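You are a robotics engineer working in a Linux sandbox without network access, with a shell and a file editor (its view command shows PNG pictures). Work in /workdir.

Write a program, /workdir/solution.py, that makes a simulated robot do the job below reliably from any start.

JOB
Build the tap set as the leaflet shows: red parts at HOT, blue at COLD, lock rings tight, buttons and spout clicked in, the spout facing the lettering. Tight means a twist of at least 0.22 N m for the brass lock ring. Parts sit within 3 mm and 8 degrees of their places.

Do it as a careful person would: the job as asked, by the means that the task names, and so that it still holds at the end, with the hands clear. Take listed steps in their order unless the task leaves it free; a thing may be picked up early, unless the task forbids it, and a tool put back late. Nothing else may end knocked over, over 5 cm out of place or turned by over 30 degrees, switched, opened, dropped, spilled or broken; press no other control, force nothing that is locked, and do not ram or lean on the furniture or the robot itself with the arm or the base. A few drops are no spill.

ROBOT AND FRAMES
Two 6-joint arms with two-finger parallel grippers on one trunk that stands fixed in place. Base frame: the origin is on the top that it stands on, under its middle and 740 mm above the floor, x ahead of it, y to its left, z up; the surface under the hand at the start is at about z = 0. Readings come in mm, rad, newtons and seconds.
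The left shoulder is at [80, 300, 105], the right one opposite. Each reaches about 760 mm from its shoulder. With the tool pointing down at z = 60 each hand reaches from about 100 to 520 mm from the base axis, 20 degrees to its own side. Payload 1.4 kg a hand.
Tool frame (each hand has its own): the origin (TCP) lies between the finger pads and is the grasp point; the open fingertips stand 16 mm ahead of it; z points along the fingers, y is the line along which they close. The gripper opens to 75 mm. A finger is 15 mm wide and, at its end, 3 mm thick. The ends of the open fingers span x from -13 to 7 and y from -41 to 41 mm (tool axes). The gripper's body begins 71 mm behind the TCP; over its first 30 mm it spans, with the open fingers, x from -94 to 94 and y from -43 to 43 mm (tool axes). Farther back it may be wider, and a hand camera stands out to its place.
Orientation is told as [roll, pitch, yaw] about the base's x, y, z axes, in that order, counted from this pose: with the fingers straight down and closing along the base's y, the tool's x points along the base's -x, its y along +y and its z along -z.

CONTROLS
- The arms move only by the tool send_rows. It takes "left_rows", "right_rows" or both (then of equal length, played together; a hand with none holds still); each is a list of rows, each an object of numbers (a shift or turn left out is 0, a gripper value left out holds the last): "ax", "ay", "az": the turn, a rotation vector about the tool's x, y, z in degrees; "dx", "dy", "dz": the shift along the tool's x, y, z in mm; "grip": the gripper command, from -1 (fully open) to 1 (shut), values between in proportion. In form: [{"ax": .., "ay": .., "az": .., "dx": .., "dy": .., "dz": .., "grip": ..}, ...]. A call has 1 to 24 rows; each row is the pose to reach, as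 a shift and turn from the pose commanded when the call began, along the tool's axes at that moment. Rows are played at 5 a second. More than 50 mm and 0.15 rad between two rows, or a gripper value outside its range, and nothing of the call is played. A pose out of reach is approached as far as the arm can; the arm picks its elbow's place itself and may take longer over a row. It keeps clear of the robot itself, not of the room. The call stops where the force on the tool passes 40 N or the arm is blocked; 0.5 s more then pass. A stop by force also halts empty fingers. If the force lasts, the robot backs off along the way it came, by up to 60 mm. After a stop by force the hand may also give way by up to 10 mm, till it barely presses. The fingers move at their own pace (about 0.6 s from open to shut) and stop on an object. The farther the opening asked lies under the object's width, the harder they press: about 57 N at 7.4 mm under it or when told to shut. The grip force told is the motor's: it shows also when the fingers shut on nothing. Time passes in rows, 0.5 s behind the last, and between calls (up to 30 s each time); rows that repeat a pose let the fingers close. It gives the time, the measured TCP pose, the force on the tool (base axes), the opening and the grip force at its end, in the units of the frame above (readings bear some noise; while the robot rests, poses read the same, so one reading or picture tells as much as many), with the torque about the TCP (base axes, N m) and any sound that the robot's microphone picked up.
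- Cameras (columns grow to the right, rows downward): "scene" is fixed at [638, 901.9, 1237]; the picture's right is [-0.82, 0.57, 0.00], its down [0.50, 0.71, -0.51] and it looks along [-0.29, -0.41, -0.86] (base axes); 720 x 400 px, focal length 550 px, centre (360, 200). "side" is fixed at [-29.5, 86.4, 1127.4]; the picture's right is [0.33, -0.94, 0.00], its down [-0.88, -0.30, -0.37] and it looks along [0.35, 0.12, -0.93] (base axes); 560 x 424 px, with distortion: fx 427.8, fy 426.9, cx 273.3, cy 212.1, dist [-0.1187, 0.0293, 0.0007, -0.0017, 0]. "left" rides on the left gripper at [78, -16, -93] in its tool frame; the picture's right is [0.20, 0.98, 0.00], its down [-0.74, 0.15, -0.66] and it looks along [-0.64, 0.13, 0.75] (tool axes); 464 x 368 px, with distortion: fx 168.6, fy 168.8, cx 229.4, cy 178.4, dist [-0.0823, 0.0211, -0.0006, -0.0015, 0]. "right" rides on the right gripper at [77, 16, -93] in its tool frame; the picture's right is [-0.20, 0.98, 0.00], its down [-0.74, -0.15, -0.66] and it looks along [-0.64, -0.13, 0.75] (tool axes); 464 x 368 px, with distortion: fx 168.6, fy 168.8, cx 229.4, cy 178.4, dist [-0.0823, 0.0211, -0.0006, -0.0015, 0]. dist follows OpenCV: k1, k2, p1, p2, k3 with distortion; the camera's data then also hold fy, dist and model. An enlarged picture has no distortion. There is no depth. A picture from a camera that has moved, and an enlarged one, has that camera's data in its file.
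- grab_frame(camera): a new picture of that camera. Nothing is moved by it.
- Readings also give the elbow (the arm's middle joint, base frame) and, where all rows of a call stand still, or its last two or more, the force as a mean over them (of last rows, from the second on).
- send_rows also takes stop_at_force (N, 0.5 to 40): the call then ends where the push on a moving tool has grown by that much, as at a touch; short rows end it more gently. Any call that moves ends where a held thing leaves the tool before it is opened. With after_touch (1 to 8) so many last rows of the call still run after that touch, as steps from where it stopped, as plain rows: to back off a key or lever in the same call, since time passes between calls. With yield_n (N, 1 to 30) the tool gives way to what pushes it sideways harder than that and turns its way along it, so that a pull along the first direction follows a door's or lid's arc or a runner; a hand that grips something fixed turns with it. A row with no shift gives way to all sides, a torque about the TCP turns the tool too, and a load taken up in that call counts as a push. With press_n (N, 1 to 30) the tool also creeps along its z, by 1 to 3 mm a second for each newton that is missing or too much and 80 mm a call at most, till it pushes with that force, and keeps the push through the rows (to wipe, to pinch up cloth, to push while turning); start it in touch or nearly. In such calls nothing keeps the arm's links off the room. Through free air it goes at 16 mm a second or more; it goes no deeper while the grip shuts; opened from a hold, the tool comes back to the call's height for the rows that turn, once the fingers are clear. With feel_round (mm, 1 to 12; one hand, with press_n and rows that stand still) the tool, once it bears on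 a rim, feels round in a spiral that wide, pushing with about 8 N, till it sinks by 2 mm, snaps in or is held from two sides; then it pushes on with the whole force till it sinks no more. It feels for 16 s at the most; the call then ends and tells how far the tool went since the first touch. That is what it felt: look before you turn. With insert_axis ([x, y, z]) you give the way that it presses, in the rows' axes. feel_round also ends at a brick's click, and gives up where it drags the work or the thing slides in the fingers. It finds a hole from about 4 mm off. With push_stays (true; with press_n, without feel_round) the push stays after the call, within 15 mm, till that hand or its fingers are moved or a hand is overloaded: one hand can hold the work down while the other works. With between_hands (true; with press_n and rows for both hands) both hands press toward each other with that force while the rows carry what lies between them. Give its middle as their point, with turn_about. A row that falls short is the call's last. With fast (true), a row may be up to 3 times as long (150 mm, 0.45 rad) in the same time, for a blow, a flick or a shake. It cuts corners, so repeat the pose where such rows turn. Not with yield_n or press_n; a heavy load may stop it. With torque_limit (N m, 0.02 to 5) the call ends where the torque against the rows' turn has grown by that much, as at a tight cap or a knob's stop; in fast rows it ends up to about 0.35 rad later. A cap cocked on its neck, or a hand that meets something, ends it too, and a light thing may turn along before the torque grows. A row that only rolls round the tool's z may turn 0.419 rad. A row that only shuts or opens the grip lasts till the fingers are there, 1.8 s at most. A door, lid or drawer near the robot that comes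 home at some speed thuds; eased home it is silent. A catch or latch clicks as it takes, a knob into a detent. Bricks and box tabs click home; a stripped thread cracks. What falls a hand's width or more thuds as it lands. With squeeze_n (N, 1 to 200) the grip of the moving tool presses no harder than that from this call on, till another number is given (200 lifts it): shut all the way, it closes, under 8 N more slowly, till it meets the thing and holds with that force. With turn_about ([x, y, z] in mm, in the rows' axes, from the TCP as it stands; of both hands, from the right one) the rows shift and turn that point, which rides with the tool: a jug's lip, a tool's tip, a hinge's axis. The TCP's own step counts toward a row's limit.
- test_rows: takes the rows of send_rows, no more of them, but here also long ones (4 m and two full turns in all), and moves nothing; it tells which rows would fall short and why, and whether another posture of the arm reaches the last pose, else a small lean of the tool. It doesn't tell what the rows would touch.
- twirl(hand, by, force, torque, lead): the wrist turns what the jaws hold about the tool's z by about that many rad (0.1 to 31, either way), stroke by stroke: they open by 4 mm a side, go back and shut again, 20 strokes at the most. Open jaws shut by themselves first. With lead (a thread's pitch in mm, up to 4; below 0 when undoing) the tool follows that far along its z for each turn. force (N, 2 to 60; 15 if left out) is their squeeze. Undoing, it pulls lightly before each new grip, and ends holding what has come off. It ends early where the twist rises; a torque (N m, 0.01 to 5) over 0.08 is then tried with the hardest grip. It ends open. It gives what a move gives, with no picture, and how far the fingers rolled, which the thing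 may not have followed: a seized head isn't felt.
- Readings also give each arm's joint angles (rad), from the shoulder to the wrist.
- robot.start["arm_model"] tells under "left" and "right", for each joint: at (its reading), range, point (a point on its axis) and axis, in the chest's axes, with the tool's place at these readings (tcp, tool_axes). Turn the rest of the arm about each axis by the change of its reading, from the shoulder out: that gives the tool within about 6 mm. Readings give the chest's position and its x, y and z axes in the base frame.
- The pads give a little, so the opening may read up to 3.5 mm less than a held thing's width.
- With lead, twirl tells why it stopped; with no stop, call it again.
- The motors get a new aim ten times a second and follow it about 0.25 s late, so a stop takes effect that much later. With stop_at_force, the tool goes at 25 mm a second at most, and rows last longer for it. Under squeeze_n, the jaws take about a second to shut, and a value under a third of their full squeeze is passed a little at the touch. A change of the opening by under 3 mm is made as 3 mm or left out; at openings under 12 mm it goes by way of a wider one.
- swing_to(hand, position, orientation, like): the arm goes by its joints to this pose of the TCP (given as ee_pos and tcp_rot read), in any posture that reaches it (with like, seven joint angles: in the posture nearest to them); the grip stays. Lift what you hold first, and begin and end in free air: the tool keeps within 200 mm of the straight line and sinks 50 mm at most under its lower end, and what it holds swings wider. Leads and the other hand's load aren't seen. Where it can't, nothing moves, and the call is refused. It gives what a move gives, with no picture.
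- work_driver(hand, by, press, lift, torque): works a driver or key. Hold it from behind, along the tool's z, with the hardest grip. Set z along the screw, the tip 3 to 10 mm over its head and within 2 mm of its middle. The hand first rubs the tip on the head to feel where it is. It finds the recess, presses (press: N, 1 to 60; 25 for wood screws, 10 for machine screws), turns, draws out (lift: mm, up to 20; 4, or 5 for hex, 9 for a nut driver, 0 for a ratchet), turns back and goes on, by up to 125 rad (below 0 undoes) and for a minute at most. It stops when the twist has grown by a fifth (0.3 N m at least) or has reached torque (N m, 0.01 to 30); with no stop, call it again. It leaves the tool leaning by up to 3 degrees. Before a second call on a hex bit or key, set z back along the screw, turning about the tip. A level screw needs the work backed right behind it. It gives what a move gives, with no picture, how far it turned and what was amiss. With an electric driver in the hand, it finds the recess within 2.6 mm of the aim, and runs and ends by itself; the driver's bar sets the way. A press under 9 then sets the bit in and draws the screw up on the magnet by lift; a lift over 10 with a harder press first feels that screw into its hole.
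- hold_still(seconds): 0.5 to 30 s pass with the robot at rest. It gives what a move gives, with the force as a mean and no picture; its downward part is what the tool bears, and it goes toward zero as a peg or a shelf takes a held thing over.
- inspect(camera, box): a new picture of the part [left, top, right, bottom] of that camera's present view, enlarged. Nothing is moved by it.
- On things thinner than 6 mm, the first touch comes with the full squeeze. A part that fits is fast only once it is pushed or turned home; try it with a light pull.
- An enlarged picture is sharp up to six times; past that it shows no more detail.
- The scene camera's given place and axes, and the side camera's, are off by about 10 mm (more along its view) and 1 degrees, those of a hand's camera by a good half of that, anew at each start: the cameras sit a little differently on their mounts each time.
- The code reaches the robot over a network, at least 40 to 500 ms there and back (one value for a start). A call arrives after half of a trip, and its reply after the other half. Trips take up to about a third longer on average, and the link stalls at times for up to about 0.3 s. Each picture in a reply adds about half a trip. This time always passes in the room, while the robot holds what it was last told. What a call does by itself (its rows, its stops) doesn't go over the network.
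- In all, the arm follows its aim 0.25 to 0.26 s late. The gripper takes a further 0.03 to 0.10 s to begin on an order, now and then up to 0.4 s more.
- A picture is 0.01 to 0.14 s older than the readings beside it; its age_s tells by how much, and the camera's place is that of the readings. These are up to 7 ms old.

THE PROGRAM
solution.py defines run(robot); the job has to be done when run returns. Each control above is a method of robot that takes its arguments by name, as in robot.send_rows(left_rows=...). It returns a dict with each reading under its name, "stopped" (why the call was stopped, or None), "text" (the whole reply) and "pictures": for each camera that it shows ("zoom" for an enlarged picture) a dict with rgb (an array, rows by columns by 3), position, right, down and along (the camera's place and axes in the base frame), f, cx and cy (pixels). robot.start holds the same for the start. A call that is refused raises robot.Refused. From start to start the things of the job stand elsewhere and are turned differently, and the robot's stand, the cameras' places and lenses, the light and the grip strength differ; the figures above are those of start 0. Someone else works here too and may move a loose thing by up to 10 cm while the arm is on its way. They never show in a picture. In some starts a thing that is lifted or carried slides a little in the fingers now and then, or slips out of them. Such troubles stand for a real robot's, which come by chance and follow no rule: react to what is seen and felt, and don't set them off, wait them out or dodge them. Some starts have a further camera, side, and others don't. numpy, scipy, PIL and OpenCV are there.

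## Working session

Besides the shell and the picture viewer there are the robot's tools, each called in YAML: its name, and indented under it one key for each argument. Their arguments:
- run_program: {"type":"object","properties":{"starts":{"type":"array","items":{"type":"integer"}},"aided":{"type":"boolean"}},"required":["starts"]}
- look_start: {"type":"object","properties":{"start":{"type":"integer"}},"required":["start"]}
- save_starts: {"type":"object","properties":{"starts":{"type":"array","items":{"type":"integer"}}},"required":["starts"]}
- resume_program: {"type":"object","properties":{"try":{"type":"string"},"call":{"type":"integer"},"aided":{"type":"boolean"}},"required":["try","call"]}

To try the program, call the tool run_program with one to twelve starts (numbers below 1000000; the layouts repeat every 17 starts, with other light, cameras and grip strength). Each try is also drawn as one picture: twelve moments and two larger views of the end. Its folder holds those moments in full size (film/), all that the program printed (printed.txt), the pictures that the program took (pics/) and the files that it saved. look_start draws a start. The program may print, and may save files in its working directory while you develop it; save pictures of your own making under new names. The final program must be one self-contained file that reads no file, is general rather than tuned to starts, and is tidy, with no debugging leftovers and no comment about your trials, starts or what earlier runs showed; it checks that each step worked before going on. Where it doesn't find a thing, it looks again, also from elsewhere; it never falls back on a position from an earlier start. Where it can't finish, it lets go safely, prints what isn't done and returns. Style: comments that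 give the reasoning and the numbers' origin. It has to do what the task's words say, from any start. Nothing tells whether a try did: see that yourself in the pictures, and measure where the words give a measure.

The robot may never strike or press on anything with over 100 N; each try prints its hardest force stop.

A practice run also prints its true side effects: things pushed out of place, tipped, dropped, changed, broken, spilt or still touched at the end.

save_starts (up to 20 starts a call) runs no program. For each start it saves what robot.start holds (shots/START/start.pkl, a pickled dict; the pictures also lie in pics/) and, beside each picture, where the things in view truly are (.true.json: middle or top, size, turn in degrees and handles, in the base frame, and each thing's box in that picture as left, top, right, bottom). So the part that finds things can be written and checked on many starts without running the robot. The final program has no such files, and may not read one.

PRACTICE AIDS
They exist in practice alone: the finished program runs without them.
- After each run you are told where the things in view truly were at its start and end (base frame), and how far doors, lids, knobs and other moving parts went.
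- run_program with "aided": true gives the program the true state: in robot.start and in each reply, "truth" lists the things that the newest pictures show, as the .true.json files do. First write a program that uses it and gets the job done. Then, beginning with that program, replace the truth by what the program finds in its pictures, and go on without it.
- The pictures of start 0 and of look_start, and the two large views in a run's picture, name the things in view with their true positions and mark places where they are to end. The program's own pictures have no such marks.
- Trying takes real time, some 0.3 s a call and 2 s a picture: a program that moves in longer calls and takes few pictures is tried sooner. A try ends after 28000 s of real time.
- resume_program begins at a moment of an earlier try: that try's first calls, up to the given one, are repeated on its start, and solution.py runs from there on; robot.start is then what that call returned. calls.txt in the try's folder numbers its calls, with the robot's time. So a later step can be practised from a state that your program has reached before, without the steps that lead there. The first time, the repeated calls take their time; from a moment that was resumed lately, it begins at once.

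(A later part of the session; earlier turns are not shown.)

```bash
cd /workdir && cat src/g_bench.py
```

```text
# ----------------------------------------------------------------------------------------------
# What is known of the table, and the choice of grips
# ----------------------------------------------------------------------------------------------

POLE = lathe([(0, 0), (55, 0), (55, 20), (35, 20), (35, 700), (0, 700)], DARK).moved(shift(x=10))
FOOT = block(-38, 38, -102, 102, 0, 4, DARK) + lathe([(0, 4), (38, 4), (38, 150), (0, 150)], DARK)
HOVER, LIFT = 45.0, 35.0      # mm: where a part is looked at before the grip, and how far it is raised after it


def tightness(arm, tools):
    """The cost of being near the end of the arm's range."""
    room = arm.room(tools)
    return np.where(room > 0.5, np.maximum(15 - room, 0) + 30 * np.maximum(5 - room, 0), np.inf)


def seat_opening(kind):
    """How wide the fingers open to let a part go on its seat. The spout then leans over by some 7 mm."""
    return 55.0 if kind is SPOUT else opening_for(kind.grips.widths.max())


def raised(arm, tools):
    """The poses after lifting: straight up, and also back where the arm is at full stretch."""
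    up = shift(z=LIFT) @ tools
    return np.where((arm.room(up) > 3)[..., None, None], up, up @ shift(z=-30))


def backed(arm, tools, distance):
    """The poses after drawing the open fingers off a part: along themselves, or more upward where the arm would
    fold up too far. That is by 40 degrees at most, the slope of a finger's back, which else would hook the spout."""
    slopes = np.multiply.outer([0, 1], np.clip(np.degrees(np.arctan2(tools[..., 2, 0], -tools[..., 2, 2])), -40, 40))
    along, upward = arm.room(tools @ turn('y', -slopes) @ shift(z=-HOVER) @ turn('y', slopes))
    slope = np.where((along < 12) & (upward > along + 2), slopes[1], 0)
    return tools @ turn('y', -slope) @ shift(z=-np.multiply.outer(distance, np.ones_like(slope))) @ turn('y', slope)


class Bench:
    def __init__(self, robot):
        self.link = Link(robot)
        self.arms = [Arm(self.link, name) for name in ('left', 'right')]
        self.main = self.deck = None      # the arm nearer to the deck fits all parts; the other passes it the far ones
        self.things, self.hot_side = [], 0
        self.busy = None           # the arm at work and the part that it deals with
        self.failed_grips = []     # (arm, pose of the tool)
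        self.lost = []             # things that are no longer where they were, but may still be near there

    def other(self, arm):
        return self.arms[arm is self.arms[0]]

    def choose(self, main):
        self.main = main
        for arm in self.arms:
            self.other(arm).neighbour = arm.skeleton(self.parked(arm))

    def standing(self, without=None):
        """All that stands on the table, as (shape, pose)."""
        loads = [arm.load for arm in self.arms]
        found = [(POLE, np.eye(4))] + [(FOOT, shift(*arm.base[:2])) for arm in self.arms]
        found += [(thing.shape, thing.pose) for thing in self.things if thing is not without and thing not in loads]
        return found + [(DECK, self.deck)] * (self.deck is not None)

    def parked(self, arm):
        """Where an arm waits. The main arm swings outward, so the other can get at parts close to its foot."""
        return arm.around(95, 340, 260, 30) if arm is self.main else arm.around(0, 190, 260, 30)

    def heights(self, arm, without=None):
        """What this arm has to keep clear of; that includes the other arm, parked."""
        other = self.other(arm)
        hand = self.parked(other)
        body = other.limbs(hand) + [(shape, hand) for shape in (fingers(75), BODY, CAMERA, WRIST)]
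        return Heights(self.standing(without) + body + [(thing.shape, thing.pose) for thing in self.lost])

    @staticmethod
    def pose_costs(arm, tools, openings, heights, backs=(0,)):
        """A cost for each pose of the tool, about in degrees of lean, which also has to be free when the fingers
        are drawn off by the given distances. It is infinite where the pose cannot be taken and rises steeply
        before that, so that a plan still works if the part sits a little differently in the fingers."""
        costs = angle(tools[:, :3, 2], -UP) + 0.15 * np.abs(arm.joints(tools)[:, 5])      # little roll of the wrist
        openings = np.broadcast_to(openings, len(tools))
        for back in backs:
            left = np.flatnonzero(np.isfinite(costs))
            poses = backed(arm, tools[left], back) if back else tools[left]
            costs[left] += tightness(arm, poses) / len(backs) + np.where(arm_depths(arm, poses, heights) < 0, 0, np.inf)
            for opening in np.unique(openings[left]):
                picks = np.flatnonzero(np.isfinite(costs[left]) & (openings[left] == opening))
                for part in np.array_split(picks, len(picks) // 1000 + 1):
                    points = carry(poses[part], hand_cloud(opening))
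                    depths = [np.max(heights.at(points, margin) - points[..., 2], axis=-1) for margin in (0, 2, 6, 14)]
                    nearness = [60, 8, 3, 1] @ np.clip(np.add(depths, [[0.8], [0.8], [2.5], [0]]), 0, 10)
                    costs[left[part]] += np.where(depths[0] < 1.5, nearness, np.inf)
        return costs

    def grip_costs(self, arm, kind, poses, numbers, heights):
        """The cost of taking a part that lies in each of these poses by the grip of that number."""
        tools = poses @ kind.grips.before[numbers]
        costs, steep = np.full(len(tools), np.inf), angle(tools[:, :3, 2], -UP) < 61
        tools, numbers = tools[steep], numbers[steep]
        far = np.maximum(norm(tools[:, :2, 3] - arm.base[:2], axis=1) - 520, 0)      # friction spoils fine moves out there
        costs[steep] = (kind.grips.costs[numbers] + 0.4 * far + tightness(arm, raised(arm, tools)) / 3
                        + self.pose_costs(arm, tools, kind.grips.openings[numbers], heights, (0, HOVER / 2, HOVER)))
        return costs

    def best_grips(self, arm, thing, extra=0.0):
        """The numbers of a thing's grips that this arm can make where the thing is now, and their costs, best
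        first. They are tried in the order of their own costs (plus the extra ones) till there are enough."""
        grips, heights = thing.kind.grips, self.heights(arm, thing)
        tools, extra = thing.pose @ grips.before, np.broadcast_to(extra, len(grips.costs))
        least = grips.costs + extra + angle(tools[:, :3, 2], -UP)
        costs = np.full(len(least), np.inf)
        for part in np.array_split(np.argsort(least), len(least) // 2000 + 1):
            if np.sum(costs < least[part[0]] + 25) > 500 and norm(thing.middle[:2] - arm.base[:2]) > 160:
                break
            costs[part] = extra[part] + self.grip_costs(arm, thing.kind, thing.pose, part, heights)
        order = np.flatnonzero(np.isfinite(costs))
        for failed in [tool for owner, tool in self.failed_grips if owner is arm and len(order)]:
            apart = gap(failed, tools[order])
            costs[order] += 80 * np.exp(-(norm(apart[:, :3], axis=1) / 20) ** 2 - (norm(apart[:, 3:], axis=1) / 30) ** 2)
        order = order[np.argsort(costs[order])]
        order = order[self.allowed(arm, tools[order])]
        return order, costs[order]

    @staticmethod
    def allowed(arm, tools):
        """Which of these grips, given best first, the robot allows. It is asked only about those near its own
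        body, and each answer is taken for all grips within 7 degrees and 10 mm, till six are allowed."""
        good = (norm(tools[:, :2, 3] - arm.base[:2], axis=1) > 230) & (arm.apart(tools) > 150)
        unknown, answers = ~good, []
        while unknown.any() and sum(answers) < 6 and len(answers) < 150:
            tool = tools[unknown.argmax()]
            apart = gap(tool, tools)
            alike = unknown & (norm(apart[:, :3], axis=1) < 10) & (norm(apart[:, 3:], axis=1) < 7)
            answers.append(arm.may_work_at([backed(arm, tool, HOVER), tool, raised(arm, tool)]))
            good[alike], unknown[alike] = answers[-1], False
        return good

    def seat_costs(self, kind, y, grips, heights):
        """For each grip and each turn of the part on its seat, the cost of fitting it. The spout is turned
        home afterwards, which costs the more the farther it has to go."""
        tools = (self.deck @ shift(y=y) @ kind.turns @ grips[:, None]).reshape(-1, 4, 4)
        costs = tightness(self.main, shift(z=kind.over) @ tools) / 2
        left = np.isfinite(costs)
        costs[left] += self.pose_costs(self.main, shift(z=kind.home) @ tools[left], seat_opening(kind), heights, (0, 25))
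        return costs.reshape(len(grips), -1) + (kind is SPOUT) * 0.1 * np.abs(heading(kind.turns[:, :, 0]))

    def direct_grip(self, thing, y):
        """The cost and the number of the best grip with which the main arm can both take a part and fit it."""
        numbers, costs = self.best_grips(self.main, thing)
        heights, best = self.heights(self.main, thing), (np.inf, None)
        for first in range(0, min(len(numbers), 2400), 60):
            if costs[first] > best[0] - 10:
                break
            chosen = numbers[first:first + 60]
            totals = costs[first:first + 60] + 0.7 * self.seat_costs(thing.kind, y, thing.kind.grips.after[chosen], heights).min(axis=1)
            if totals.min() < best[0]:
                best = totals.min(), chosen[totals.argmin()]
        return best

    def fitting_grips(self, thing, y):
        """The numbers of some good grips with which a part could be taken off the table and fitted, and the
        costs of fitting it with them."""
        grips = thing.kind.grips
        steep = np.any([angle((rest @ grips.after)[:, :3, 2], -UP) < 55 for rest in thing.kind.rests[:1 + (thing.kind is SPOUT)]], axis=0)
        numbers = RANDOM.permutation(np.flatnonzero(steep & (grips.costs < 20)))[:800]
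        costs = 0.7 * self.seat_costs(thing.kind, y, grips.after[numbers], self.heights(self.main, thing)).min(axis=1)
        best = np.argsort(costs)[:min(150, np.isfinite(costs).sum())]
        return numbers[best], costs[best]

    def free_places(self, thing, heights, count=8000):
        """Random poses in which a part could rest on the table, clear of other things and of the arms' feet."""
        kind = thing.kind
        places = shift(RANDOM.uniform(130, 600, count), self.main.side * RANDOM.uniform(-250, 650, count))
        poses = places @ turn('z', RANDOM.uniform(0, 360, count)) @ np.array(kind.rests)[RANDOM.integers(len(kind.rests), size=count)]
        outline = carry(poses, cloud(kind.shape, kind.shape.radius / 3))
        spans = [norm(places[:, :2, 3] - arm.base[:2], axis=1) for arm in self.arms]
        return poses[(heights.at(outline, 24).max(axis=-1) == 0) & (np.min(spans, axis=0) > 250)]

    def prospects(self, thing, poses, numbers, costs):
        """What it would still cost to fit a part from each of these poses, going by twelve of its fitting grips.
        Where none of them can be made, at least being upright and near the main arm counts."""
        away = norm(poses[:, :2, 3] - self.main.base[:2], axis=1)
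        least = 400 + 3 * angle(poses[:, :3, 2], UP) * (thing.kind is not SPOUT) + 0.5 * np.abs(away - 330)
        heights = self.heights(self.main, thing)
        for picks in RANDOM.integers(len(numbers), size=(12, len(poses))) if len(numbers) else ():
            least = np.minimum(least, costs[picks] + self.grip_costs(self.main, thing.kind, poses, numbers[picks], heights))
        return least

    def resting_place(self, arm, thing, grips, costs, poses, prospects):
        """The best of these poses for the arm to set a part down in, with one of these grips: the cost of it
        all, the index of the grip and the pose."""
        heights = self.heights(arm, thing)
        places, picks = RANDOM.integers(len(poses), size=30000), RANDOM.integers(len(grips), size=30000)
        tools = poses[places] @ grips[picks]
        totals = costs[picks] + prospects[places] + np.where(tools[:, 2, 2] < -0.45, tightness(arm, shift(z=LIFT) @ tools) / 2, np.inf)
        best = np.argsort(totals + 0.7 * angle(tools[:, :3, 2], -UP))[:3000]
        totals = totals[best] + 0.7 * self.pose_costs(arm, tools[best], opening_for(thing.kind.grips.widths.max()), heights, (0, HOVER))
        return totals.min(), picks[best[totals.argmin()]], poses[places[best[totals.argmin()]]]

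    def better_place(self, thing, y):
        """The best way to fit a part by setting it down elsewhere first: the cost of it all, the arm that moves
        it, the number of its grip and the part's new pose."""
        poses = self.free_places(thing, self.heights(self.main, thing))
        prospects = self.prospects(thing, poses, *self.fitting_grips(thing, y))
        best = np.inf, None, None, None
        for arm in self.arms:
            numbers, costs = (values[:500] for values in self.best_grips(arm, thing))
            if len(numbers):
                total, k, pose = self.resting_place(arm, thing, thing.kind.grips.after[numbers], costs, poses, prospects)
                if total < best[0]:
                    best = total, arm, numbers[k], pose
        return best

    def way_up(self, thing, y):
        """The best way to right a part that has toppled, given as better_place gives it. The hand takes it leaning
        one way and sets it down leaning the other. The table leaves room for some 42 degrees each way, so a part
        that is upside down is first laid on its side."""
        kind, count, best = thing.kind, 24000, (np.inf, None, None, None)
        places = self.free_places(thing, self.heights(self.main, thing))[:, :2, 3]
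        tilt, askew = angle(thing.pose[:3, 2], UP), 3 * angle(kind.grips.after[:, :3, 2], -UP)
        opening = opening_for(kind.grips.widths.max())
        for arm in self.arms:
            numbers, costs = (values[:300] for values in self.best_grips(arm, thing, askew))
            if not len(numbers):
                continue
            picks, tilts = RANDOM.integers(len(numbers), size=count), np.clip(tilt - RANDOM.uniform(-15, 115, count), 0, tilt)
            grips = kind.grips.after[numbers[picks]]
            spots = shift(*places[RANDOM.integers(len(places), size=count)].T) @ turn('z', RANDOM.uniform(0, 360, count))
            # The line along which the fingers close stays level, and the part turns about it.
            poses = kind.grounded(spots @ turn('x', tilts) @ turn('z', 180 * RANDOM.integers(2, size=count) - heading(grips[:, :3, 1])))
            rests = kind.falls[tilts.astype(int)]
            totals = (costs - askew[numbers])[picks] + 3 * rests + 1.5 * np.abs(tilts - rests) + tightness(arm, shift(z=LIFT) @ poses @ grips) / 2
            left = np.argsort(totals + 1e6 * (lowest(poses @ grips, hand_cloud(opening)) < 0))[:2500]
            totals = totals[left] + 0.7 * self.pose_costs(arm, poses[left] @ grips[left], opening, self.heights(arm, thing), (0, HOVER))
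            # The main hand should be able to take it again from the side of its top.
            again = spots[left] @ shift(z=30) @ turn('x', np.minimum(rests[left], 42))
            totals += np.min([self.pose_costs(self.main, again @ turn('z', spin) @ DOWN, opening, self.heights(self.main, thing)).clip(0, 150)
                              for spin in (90, -90)], axis=0)
            if totals.min() < best[0]:
                best = totals.min(), arm, numbers[picks[left[totals.argmin()]]], poses[left[totals.argmin()]]
        return best
```

```bash
cd /workdir && cat src/h_find.py
```

```text
# ----------------------------------------------------------------------------------------------
# Finding things
# ----------------------------------------------------------------------------------------------

COUNTS = {BLOCK: 1, SPOUT: 1, RED_VALVE: 1, BLUE_VALVE: 1, RING: 2, BELL: 2, HANDLE: 2, RED_BUTTON: 1, BLUE_BUTTON: 1, COLLAR: 1}


class Finder(Bench):

    def travel(self, arm, goal):
        """Take the hand, with its load, to a pose; the other arm gets out of the way first."""
        self.park(self.other(arm))
        self.route(arm, goal)

    def park(self, arm):
        if norm(gap(arm.pose, self.parked(arm))[:3]) > 30:
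            self.route(arm, self.parked(arm))

    def go_to_look(self, arm, goal):
        """Whether the hand has got to a pose for looking. There are always other such poses to try."""
        try:
            self.travel(arm, goal)
        except Trouble as trouble:
            self.log('NO LOOK', trouble)
            return False
        return True

    def route(self, arm, goal):
        points = hand_cloud(round(arm.opening))[::3]
        if arm.load:
            points = np.vstack([points, carry(arm.held, cloud(arm.load.shape, arm.load.shape.radius / 4))])
        arm.sag *= 0.5 ** (norm(gap(arm.pose, goal)[:3]) / 150)      # the sag differs from place to place
        arm.follow(plan_route(arm, goal, self.heights(arm), points), 3)

    # -- the beginning

    def begin(self):
        """Raise the hands, find the deck and the leaflet, and calibrate both arms on the deck."""
        calibration = Calibration(self.arms)
        for arm in self.arms:
            arm.follow(line(arm.pose, shift(z=45) @ arm.pose @ turn('y', -10)), 0)
            for facing, lean in ((0, 30), (-20, 45), (-40, 20)):      # dark things behind the fingers can hide them
                arm.follow(arm.joint_way(arm.pose, arm.around(facing, 230, 230, lean)), 3)
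                if calibration.see_fingers(arm):
                    break
            else:
                raise Trouble('the %s camera does not show its fingers' % arm.name)
        self.find_deck(calibration)
        self.choose(min(self.arms, key=lambda arm: norm(arm.base - calibration.deck[:3, 3])))
        main, helper = self.main, self.other(self.main)
        # These poses spread the joints over the range in which the work is done; the hand stays over the deck.
        for x, y, z, lean, spin, aside in ((-70, 0, 170, 25, 0, 0), (-40, -80, 125, 15, 35, 0), (-50, 80, 125, 15, -35, 10),
                                           (-90, 0, 115, 0, 0, -12), (-20, 0, 150, 30, -30, -15), (-20, 60, 140, 25, 40, 15),
                                           (-60, -60, 110, 8, -20, 15), (-10, 0, 110, 15, 0, 0)):
            point = carry(calibration.deck, [x, y, z])
            self.see_deck(calibration, main, tool_at(point, heading(point - main.base) + spin, lean) @ turn('x', aside))
        self.see_leaflet()
        for arm in (main, helper):
            for _ in range(5):
                self.see_deck(calibration, arm, self.new_posture(calibration, arm))
        self.log('deck', self.deck[:3, 3], heading(self.deck[:3, 0]), *(arm.errors for arm in self.arms))

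    def new_posture(self, calibration, arm):
        """A pose that shows the deck well, with the joints as unlike those of the earlier sightings as may be."""
        poses, seen = self.lookouts(arm, carry(self.deck, grid((45, 45), (130, 65), (0, 1)) + 3 * UP))
        earlier = arm.joints(np.array([arm.first] + [read for owner, read, *_ in calibration.sightings if owner is arm]))
        novelty = norm((arm.joints(poses)[:, None] - earlier) * [1.5, 1, 1, 1, 1, 0.4], axis=-1).min(axis=1)
        return poses[np.argmax(novelty * np.minimum(seen.mean(axis=1), 0.6) ** 2)]

    def find_deck(self, calibration):
        for (facing, reach, z, lean), arm in itertools.product(((0, 230, 230, 30), (-25, 230, 230, 30), (0, 180, 180, 12), (-45, 200, 200, 20)), self.arms):
            arm.follow(arm.joint_way(arm.pose, arm.around(facing, reach, z, lean)), 3)
            view = arm.look()
            # Before the calibration, the camera's place is known to some 10 mm and 3 degrees.
            fits = [Fit(DECK, guess, [view], [10, 10, 10, 3, 3, 3], (5, 4, 3, 2, 1, 0.5, 0.3)) for guess in deck_guesses(view)]
            fits = [fit for fit in fits if fit.quality > 0.6 and fit.pose[0, 0] > 0]      # the lettering is on the near side
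            arm.follow(arm.joint_way(arm.pose, self.parked(arm)), 0)
            if fits:
                calibration.add(view, max(fits, key=lambda fit: fit.quality))
                self.deck = calibration.deck
                return
        raise Trouble('the deck is not found')

    def see_deck(self, calibration, arm, pose):
        """Add a sighting of the deck from this pose, each half of it in a picture of its own."""
        if arm.room(pose) < 3 or not self.go_to_look(arm, pose):
            return
        points = cloud(DECK, 10.0)
        halves = [carry(self.deck, points[side * points[:, 1] > -10]) for side in (1, -1)]
        views = [arm.zoom(box_round(arm.lens(), half)) for half in halves if arm.lens().inside(arm.lens().project(half)).any()]
        if views:
            # An arm's first sighting may be off by 4 degrees of its wrist, so it begins with a search.
            guess = self.deck
            if not any(sighting[0] is arm for sighting in calibration.sightings):
                offsets = grid((48, 3), (48, 3), (0, 1)) @ views[0].pose[:3, :3].T
                guess = shift(*offsets[sum(edge_scores(DECK, guess, offsets, view, 4.0, view.own()) for view in views).argmax()]) @ guess
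            fit = Fit(DECK, guess, views, [5, 5, 5, 2, 2, 2], (4, 2, 1, 0.5, 0.3, 0.2))
            self.note('deck', Thing(Kind('deck', DECK, 0), self.deck), views[0], fit)
            if fit.quality > GOOD_FIT:
                calibration.add(views[0], fit)
                self.deck = calibration.deck
                self.hot_side += sum(lettering(view, fit.pose) for view in views)

    def see_leaflet(self):
        arm, covers = self.main, []
        for turned in (20, -20, 0, 40, -40):
            facing = heading(self.deck[:3, 3] - arm.base) * arm.side + turned
            arm.follow(arm.joint_way(arm.pose, arm.around(facing, 250, 220, 25)), 3)
            covers.append(self.cover(arm.look()))
            if len(covers) > 1:
                pose, contrast = find_leaflet(covers, self.deck)
                self.log('leaflet', pose[:3, 3], heading(pose[:3, 0]), contrast)
                if contrast > 0.15:
                    break
        self.things.append(Thing(LEAFLET, pose))

    # -- the search

    def cover(self, view, without=None):
        return Cover(view, self.standing(without) + view.own()[:1] + [limb for arm in self.arms for limb in arm.limbs(arm.pose)])

    def missing(self):
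        return [kind for kind, count in COUNTS.items() if sum(thing.kind is kind for thing in self.things) < count]

    def within_reach(self, points):
        """The part of the table that is searched: round the main arm, and up to the other arm's foot."""
        near = [norm(points[..., :2] - arm.base[:2], axis=-1) < 660 for arm in self.arms]
        return (near[0] | near[1]) & (points[..., 0] > -45) & (points[..., 1] * self.main.side > -345) & (points[..., 1] * self.main.side < 790)

    def search(self, looks, fallen=False, near=None):
        """Look round till nothing is missing, each time from where most is seen of what is least known. A thing
        that was lost is first looked for near its last place; if it has fallen, it may lie any way up, and also
        on the deck or the block."""
        spots = grid((700, 30), (900, 30), (0, 1))
        spots = spots[self.within_reach(spots)]
        spots = np.vstack([spots + 8 * UP, spots + 120 * UP])
        wanted = (spots[:, 2] < 50) * (1.0 if near is None else 0.02 + closeness(spots, near, 90))
        for _ in range(looks):
            if not self.missing():
                break
            choices = [(arm, *self.lookouts(arm, spots)) for arm in self.arms]
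            gains = [seen @ wanted * (1.0 if arm is self.main else 0.7) for arm, _, seen in choices]
            k = int(gains[1].max() > gains[0].max())
            arm, poses, seen = choices[k]
            if self.go_to_look(arm, poses[gains[k].argmax()]):
                wanted *= 1 - 0.8 * seen[gains[k].argmax()]
                for place in self.scan(arm, fallen):
                    wanted += 0.3 * closeness(spots, place, 45)
        self.lost = [thing for thing in self.lost if thing.kind in self.missing()]

    def lookouts(self, arm, spots):
        """Many safe poses for looking, and for each how well it shows each spot, from 0 to 1."""
        heights = self.heights(arm)
        # The helping arm is not swung outward, where the table ends. Unseen things may stand 140 mm high.
        poses = arm.around(*RANDOM.uniform([-70, 130, 150, 5, -110], [110 if arm is self.main else 5, 420, 300, 45, 110], (1000, 5)).T)
        poses = poses[arm.room(poses) > 6]
        hands = carry(poses, hand_cloud(75)[::3])
        poses = poses[np.min(hands[..., 2] - np.maximum(heights.at(hands, 24) + 25, 155), axis=1) > 0]
        cameras = poses @ arm.mount
        x, y, z = np.moveaxis(carry(inv(cameras), spots), -1, 0)
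        far = np.sqrt(x * x + y * y + z * z)
        seen = (np.abs(x) < 1.1 * z) & (y < -0.03 * z) & (y > -0.85 * z)      # the half of the picture that is free of the fingers
        seen = seen * np.clip((620 - far) / 250, 0, 1) * np.clip((cameras[:, 2, 3:] / far - 0.42) / 0.3, 0, 1)
        return poses, seen * heights.shows(cameras[:, :3, 3], spots)

    def scan(self, arm, fallen):
        """Look closely at all that is neither known nor bare in this arm's view. Returns the places of coloured
        patches that remain unexplained."""
        view, riddles = arm.look(), []
        self.note('scan', view, None, None)
        if BLOCK in self.missing():
            self.see_block(arm, view)
        for holder in [thing for thing in self.things if thing.kind is BLOCK]:
            self.see_spout(arm, view, spouts_in(holder.pose), HOLE_FLOOR, 0.4)
        for level in (0.0, DECK_HEIGHT, BLOCK.shape.high[2]) if fallen else (0.0,):
            ground, bare = self.bare(view, level)
            odd = oddities(view, bare) * bare if bare.sum() > 100 else np.zeros(1)
            for _ in range(20):
                strength = cv2.GaussianBlur(odd, (0, 0), 3.0)
                if strength.max() < 0.2 or not self.missing():
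                    break
                at = np.unravel_index(strength.argmax(), strength.shape)
                if self.identify(arm, view, unit(ground[at] - view.eye), level, fallen):
                    odd *= self.bare(view, level)[1]
                elif np.abs(tones(view)[at][0]) > 0.3:
                    riddles.append(ground[at])
                odd *= norm(ground - ground[at], axis=-1) > 28
        return riddles

    def bare(self, view, level):
        """Each pixel's place at this level, and whether nothing but a surface there is expected in it."""
        pixels = np.moveaxis(np.indices(view.size[::-1])[::-1], 0, -1).astype(float)
        ground = view.at_height(pixels, level)
        steep = (norm(ground - view.eye, axis=-1) < 2.3 * (view.eye[2] - level)) & (pixels[..., 1] < view.centre[1] + 25)
        flat = np.abs(Heights(self.standing()).at(ground, 2) - level) < 3
        return ground, steep & flat & self.within_reach(ground) & self.cover(view).shows(ground, pixels)

    def see_block(self, arm, wide):
        places, widths = blobs(wide, coloured(wide, WOOD) & self.bare(wide, 0.0)[1], 20.0)
        if len(widths) and widths.max() > 70:
            place = places[widths.argmax()]
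            view = arm.zoom(box_round(wide, place + grid((115, 115), (115, 115), (0, 1)), 0))
            self.accept(view, [(BLOCK, find_resting(BLOCK, BLOCK.rests[0], view, unit(place - view.eye), 0.0, self.near(place), 42.0))], 0.0)

    def see_spout(self, arm, wide, poses, level, spread=1.0):
        if SPOUT not in self.missing():
            return False
        heights = Heights(self.standing())
        poses, score = find_spout(self.cover(wide), heights, poses, spread)
        self.log('spout score', score)
        if score < 0.4 or not wide.inside(wide.project(carry(poses[0], SPOUT.shape.middle))):
            return False
        view = zoom_on(arm, SPOUT.shape, poses[0], 15)
        return self.accept(view, [(SPOUT, refit_spout(self.cover(view), heights, poses[0], self.near(poses[0, :3, 3])))], level)

    def near(self, place, without=None):
        return [(shape, pose) for shape, pose in self.standing(without) if norm(carry(pose, shape.middle) - place) < shape.radius + 150]

    def identify(self, arm, wide, ray, level, fallen):
        """Find out which of the missing things lies on this ray, if any."""
        place = wide.on_ray(ray, level + 15)
        view, others = arm.zoom(box_round(wide, place + grid((45, 45), (45, 45), (30, 30)), 0)), self.near(place)
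        self.note('seed', view, (ray, level, [k.name for k in self.missing()]), None)
        close = np.zeros(view.size[::-1], np.uint8)
        cv2.circle(close, view.project(place).astype(int), int(42 * view.scale(place)), 1, -1)
        shown = {m for m in (RED, BLUE, BRASS, GOLD, CHROME) if np.sum(coloured(view, m) * close) > 15 * view.scale(place) ** 2}
        kinds = [kind for kind in self.missing() if kind is not SPOUT and shown >= set(kind.shape.materials)]
        fits = [(kind, find_resting(kind, rest, view, ray, level, others)) for kind in kinds for rest in kind.rests[:None if fallen else 1]]
        return self.accept(view, fits, level) or self.see_spout(arm, wide, spouts_on(wide, ray), 0.0)

    def accept(self, view, fits, level):
        """Add the best of these (kind, fit) to the known things, if both its edges and its colours are right.
        It has to fit better if much of it is hidden, or if it is large, as more chance edges lie about it then."""
        for kind, fit in sorted(fits, key=lambda pair: -pair[1].quality):
            share, colours = appearance(view, kind.shape, fit.pose, self.near(fit.pose[:3, 3]) + view.own())
            self.note('try', Thing(kind, fit.pose), view, fit, colours, share)
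            if fit.quality > GOOD_FIT + 0.13 * (kind in (SPOUT, BLOCK) or share < 0.7) and colours > 0.3 and share > 0.4:
                self.things.append(Thing(kind, kind.seen_resting(fit.pose, view.eye, level)))
                self.log('FOUND', kind.name, self.things[-1].middle)
                return True
        return False

    def search_anew(self, thing):
        """Look for a part, any way up, round its last place. The block may have been moved together with a spout
        that stood in it."""
        gone = [thing] + [other for other in self.things if other.kind is BLOCK and thing.kind is SPOUT]
        self.things, self.busy = [other for other in self.things if other not in gone], None
        self.lost += gone
        self.search(8, True, thing.middle)

    def loose(self, kind, seat):
        """The part of this kind to be fitted next: the one nearest to its seat."""
        for looks, fallen in ((0, False), (8, False), (8, True)):
            self.search(looks, fallen)
            found = [thing for thing in self.things if thing.kind is kind and not thing.fitted]
            if found:
                return min(found, key=lambda thing: norm(thing.middle - seat[:3, 3]))
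        raise Trouble('no loose %s is found' % kind.name)

    def note(self, *values): pass

    def log(self, *values): pass


def closeness(spots, place, reach):
    return np.exp(-0.5 * (norm(spots[:, :2] - place[:2], axis=1) / reach) ** 2)


def oddities(view, bare):
    """From 0 to 1, how much each pixel differs from the bare surface round it. Chrome shows by its
    highlights only, and shadows, which are darker but keep their tint, do not count."""
    levels = tones(view) - np.median(tones(view)[bare], axis=0)
    levels[~bare] = 0
    around = cv2.medianBlur(np.clip(levels[..., 2] * 80 + 128, 0, 255).astype(np.uint8), 51) / 80 - 1.6
    odd = np.maximum(np.hypot(levels[..., 0], 1.5 * levels[..., 1]) - 0.15, levels[..., 2] - around - 0.12)
    return np.clip(odd / 0.2, 0, 1).astype(np.float32)
```

```bash
cd /workdir && cat src/i_work.py
```

```text
# ----------------------------------------------------------------------------------------------
# Taking parts and setting them down
# ----------------------------------------------------------------------------------------------

FULL_GRIP = 200


class Picker(Finder):

    def pinpoint(self, arm, thing, span=14):
        """A thing's pose as this arm's camera sees it from close by. Moves are aimed at this pose, so the
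        calibration's remaining errors drop out."""
        view, others = zoom_on(arm, thing.shape, thing.pose, span), self.near(thing.middle, thing)
        about = shift(*thing.middle)
        upright = abs(thing.pose[2, 2]) > 0.99
        yaws = {0: [0], 90: np.arange(-40, 45, 10)}.get(thing.kind.period if upright else 360, [-8, -4, 0, 4, 8])
        guesses = about @ turn('z', yaws) @ inv(about) @ thing.pose
        tilt = 1.0 if upright and thing.kind is not SPOUT else 3.0
        fit = best_fit(thing.shape, guesses, grid((span, 1), (span, 1), (0, 1)), view, [3, 3, 3, tilt, tilt, 5], others=others)
        if thing.kind is SPOUT and fit.quality < 0.65:      # it may lean at any angle
            second = refit_spout(self.cover(view, thing), Heights(self.standing(thing)), thing.pose, others)
            fit = max(fit, Fit(SPOUT.shape, second.pose, [view], [3] * 6, others=others), key=lambda fit: fit.quality)
        self.note('seen', thing, view, fit)
        if fit.quality < GOOD_FIT:
            raise Trouble('the %s is not where it was' % thing.kind.name)
        return fit.pose

    def look_in_hand(self, arm):
        """Measure how the part sits in the fingers: it may have slid along the pads or turned between them. The
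        pads leave it little freedom in the other ways, except that the spout's round tube can roll."""
        thing = arm.load
        if not holds(arm):
            raise Trouble('the %s is not in the fingers' % thing.kind.name)
        view = zoom_on(arm, thing.shape, arm.pose @ arm.held, 8)
        spread = [4, 1, 4, 6, 8, 6] if thing.kind is SPOUT else [3, 0.7, 3, 1.2, 4, 0.7 if thing.kind in VALVES else 3]
        fit = likeliest_fit(thing.shape, view.hand @ arm.held, view.hand @ shift(z=TIP / 2), np.array(spread), view, self.near(view.hand[:3, 3]))
        self.note('held', thing, view, fit)
        arm.held = inv(view.hand) @ fit.pose

    def go_over(self, arm, thing, number):
        """Bring the open fingers to a grip's doorstep. The grip counts as failed till it is made."""
        tool = thing.pose @ thing.kind.grips.before[number]
        self.busy = arm, thing
        self.failed_grips.append((arm, tool))
        self.log('grip', arm.name, thing.kind.name, thing.middle, 'lean', angle(tool[:3, 2], -UP), 'opening', thing.kind.grips.openings[number])
        arm.set_grip(thing.kind.grips.openings[number])
        self.travel(arm, backed(arm, tool, HOVER))

    def close_on(self, arm, thing, seen, number):
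        """From close by, go to a grip on a thing at the pose where it was seen, and shut the fingers."""
        before, after, _, width, _ = (values[number] for values in thing.kind.grips)
        goal = seen @ before
        arm.settle(backed(arm, goal, HOVER - 10), 1.5, 2)
        arm.reach(goal)
        error = gap(arm.pose, goal)
        if norm(error[:3]) > 4:
            raise Trouble('the fingers met something on their way to the %s' % thing.kind.name)
        arm.held = step(error * [1, 0, 1, 0, 1, 0]) @ inv(after)      # the pads centre the part and set it square
        arm.set_grip(0, squeeze_n=FULL_GRIP)
        if not width - 4 < arm.opening < width + 2.5:      # the pads give by up to 3.5 mm
            raise Trouble('the fingers shut to %.0f mm on the %s' % (arm.opening, thing.kind.name))
        arm.load = thing
        self.failed_grips.pop()

    def take(self, arm, thing, number):
        """Take a part and lift it. False if it turns out to lie so differently that the grip needs thinking over."""
        grip, before = thing.kind.grips.before[number], thing.pose
        self.go_over(arm, thing, number)
        seen = self.pinpoint(arm, thing)
        thing.move_to(seen)
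        change = gap(before @ grip, thing.pose @ grip)
        if norm(change[:3]) > 9 or norm(change[3:]) > 7:
            self.failed_grips.pop()
            return False
        self.close_on(arm, thing, seen, number)
        self.lift(arm)
        self.look_in_hand(arm)
        return True

    def lift(self, arm):
        """Raise the part in the fingers. One that reaches under the deck is first slid out; one on a seat or in
        the block, which no short slide frees, rises straight till it is free."""
        heights, points = self.heights(arm), carry(arm.pose @ arm.held, cloud(arm.load.shape, arm.load.shape.radius / 15))
        buried = -heights.clearance(np.eye(4), points, 2)
        if buried > 12:
            slides = shift(*grid((24, 3), (24, 3), (0, 1)).T) @ shift(z=2)
            free = (heights.clearance(slides, points, 6) > -8) & (heights.clearance(slides @ arm.pose, hand_cloud(round(arm.opening)), 2) > -3)
            free &= arm.room(slides @ arm.pose) > 2
            if free.any():
                arm.glide(line(arm.pose, min(slides[free], key=norm) @ arm.pose, 4.0))
            elif buried > LIFT - 8:
                arm.glide(line(arm.pose, shift(z=buried + 8 - LIFT) @ arm.pose, 7.0))
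        arm.glide(line(arm.pose, raised(arm, arm.pose), 7.0))

    def let_go(self, arm, back, opening=0.0):
        """Open the fingers with no strain left in the arm, and draw them back."""
        arm.glide([arm.pose])
        if arm.load:
            arm.load.pose, arm.load = arm.pose @ arm.held, None
        arm.set_grip(max(opening_for(arm.opening), opening))
        arm.glide(line(arm.pose, backed(arm, arm.pose, back), 9.0))

    def set_down(self, arm, pose):
        """Set the part in the fingers on the table. The table is felt for, since its height is known to 4 mm only."""
        thing = arm.load
        self.travel(arm, shift(z=LIFT) @ pose @ inv(arm.held))
        self.look_in_hand(arm)
        arm.reach(shift(z=8) @ pose @ inv(arm.held), 2.0)
        self.lower(arm, pose, -8.0, 3.0)
        self.let_go(arm, HOVER)
        thing.pose = thing.kind.grounded(thing.pose)

    def lower(self, arm, frame, bottom, stride=6.0):
        """Lower the part in the fingers over the frame, a stride at a time, which presses with some 4 N at
        most. Returns its height over the frame when it has reached the bottom or stopped sinking."""
        height = height_over(frame, arm)
        while height > bottom + 0.7:
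            before = height
            arm.glide(shift(z=np.linspace(height, max(height - stride, bottom), 3)[1:]) @ frame @ inv(arm.held), push=[0, 1.5])
            height = height_over(frame, arm)
            if before - height < 0.8:
                break
        return height

    def put_aside(self, arm):
        """Set the part in the fingers down at a free place, or else back where it was taken."""
        thing, back = arm.load, arm.load.pose
        self.lift(arm)
        self.look_in_hand(arm)
        poses = self.free_places(thing, self.heights(arm))
        cost, _, pose = self.resting_place(arm, thing, inv(arm.held)[None], np.zeros(1), poses, self.prospects(thing, poses, (), ()))
        self.set_down(arm, pose if np.isfinite(cost) else back)

    def draw_out(self, thing):
        """The last resort for a round part that stands too close to the deck for any grip. The hand tilts away
        from the deck, so that one finger gets behind the part, and slides it out between both fingers."""
        arm, opening = self.main, thing.kind.grips.widths.max() + 9
        spins, tilts, leans, flips = RANDOM.uniform([0, 0, -20, 0], [360, 21, 20, 2], (3000, 4)).T
        tools = turn('z', spins) @ turn('x', tilts) @ turn('y', leans) @ turn('z', 180 * flips.astype(int)) @ DOWN @ shift(z=-TIP)
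        tools = shift(z=1 - lowest(tools, hand_cloud(opening))) @ tools      # from the part's foot
        slides = turn('z', spins) @ shift(y=-25) @ turn('z', -spins)
        foot, costs = shift(*thing.middle[:2]), 0.3 * (tilts + np.abs(leans))
        low, high = Heights(self.standing(thing), 37), self.heights(arm, thing)      # the deck's plate begins 39 mm up
        for poses in (*backed(arm, foot @ tools, HOVER * np.array([1, 0.5, 0.2, 0])), slides @ foot @ tools):
            points = carry(poses, hand_cloud(opening))
            costs += tightness(arm, poses)
            for margin, weight in ((0, np.inf), (2, 30), (4, 15), (6, 8), (10, 4)):
                tops = np.where(points[..., 2] < 35, low.at(points, margin), high.at(points, margin))
                costs += np.where(np.any(tops > points[..., 2], axis=1), weight, 0)
        for k in np.argsort(costs)[:min(20, np.isfinite(costs).sum())]:
            if arm.may_work_at([backed(arm, foot @ tools[k], HOVER), foot @ tools[k], slides[k] @ foot @ tools[k]]):
                break
        else:
            raise Trouble('neither hand can take the %s where it lies' % thing.kind.name)
        self.log('draw out', costs[k], spins[k], tilts[k], leans[k])
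        arm.set_grip(opening)
        self.travel(arm, backed(arm, foot @ tools[k], HOVER))
        tool = shift(*self.pinpoint(arm, thing)[:3, 3]) @ tools[k]
        arm.settle(backed(arm, tool, HOVER - 10), 1.5, 2)
        arm.reach(tool)
        self.log('at', gap(tool, arm.pose))
        arm.set_grip(0, squeeze_n=10)      # a hard squeeze would shoot it out from between the tilted pads
        self.log('shut', arm.opening)
        arm.glide(line(arm.pose, slides[k] @ tool, 4.0))
        thing.pose = slides[k] @ thing.pose
        self.let_go(arm, HOVER)

    def fetch(self, kind, y):
        """Get a part of this kind into the main hand with a grip that can fit it. A part that lies too far,
        on its side or hemmed in is first moved, by either hand, to where it lies better."""
        for _ in range(8):
            thing = self.loose(kind, self.deck @ shift(y=y))
            cost, number = self.direct_grip(thing, y)
            toppled = kind is not SPOUT and thing.pose[2, 2] < 0.95
            cost += 150 * toppled      # a hand that leans far fits a part less surely
            # An easy grip costs some 30. A move has its own risks, so it has to save a good deal.
            detour, arm, other_number, pose = (self.way_up if toppled else self.better_place)(thing, y) if cost > 100 else (np.inf,) * 4
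            self.log('costs', cost, detour)
            if detour + 50 < cost:
                self.log('move to', pose[:3, 3], angle(pose[:3, 2], UP))
                if self.take(arm, thing, other_number):
                    self.set_down(arm, pose)
                    if toppled and pose[2, 2] < 0.999:      # it falls or rolls to some rest
                        self.search_anew(thing)
                    self.park(self.other(self.main))
            elif number is None:
                self.busy = self.main, thing
                if kind.period or abs(thing.pose[2, 2]) < 0.9:
                    raise Trouble('neither hand can take the %s where it lies' % kind.name)
                self.draw_out(thing)
            elif self.take(self.main, thing, number):
                return thing
        raise Trouble('no grip on the %s lets it be fitted' % kind.name)


def holds(arm):
    return arm.opening > arm.load.kind.grips.widths.min() - 4


def height_over(frame, arm):
    return (arm.pose @ arm.held)[2, 3] - frame[2, 3]
```

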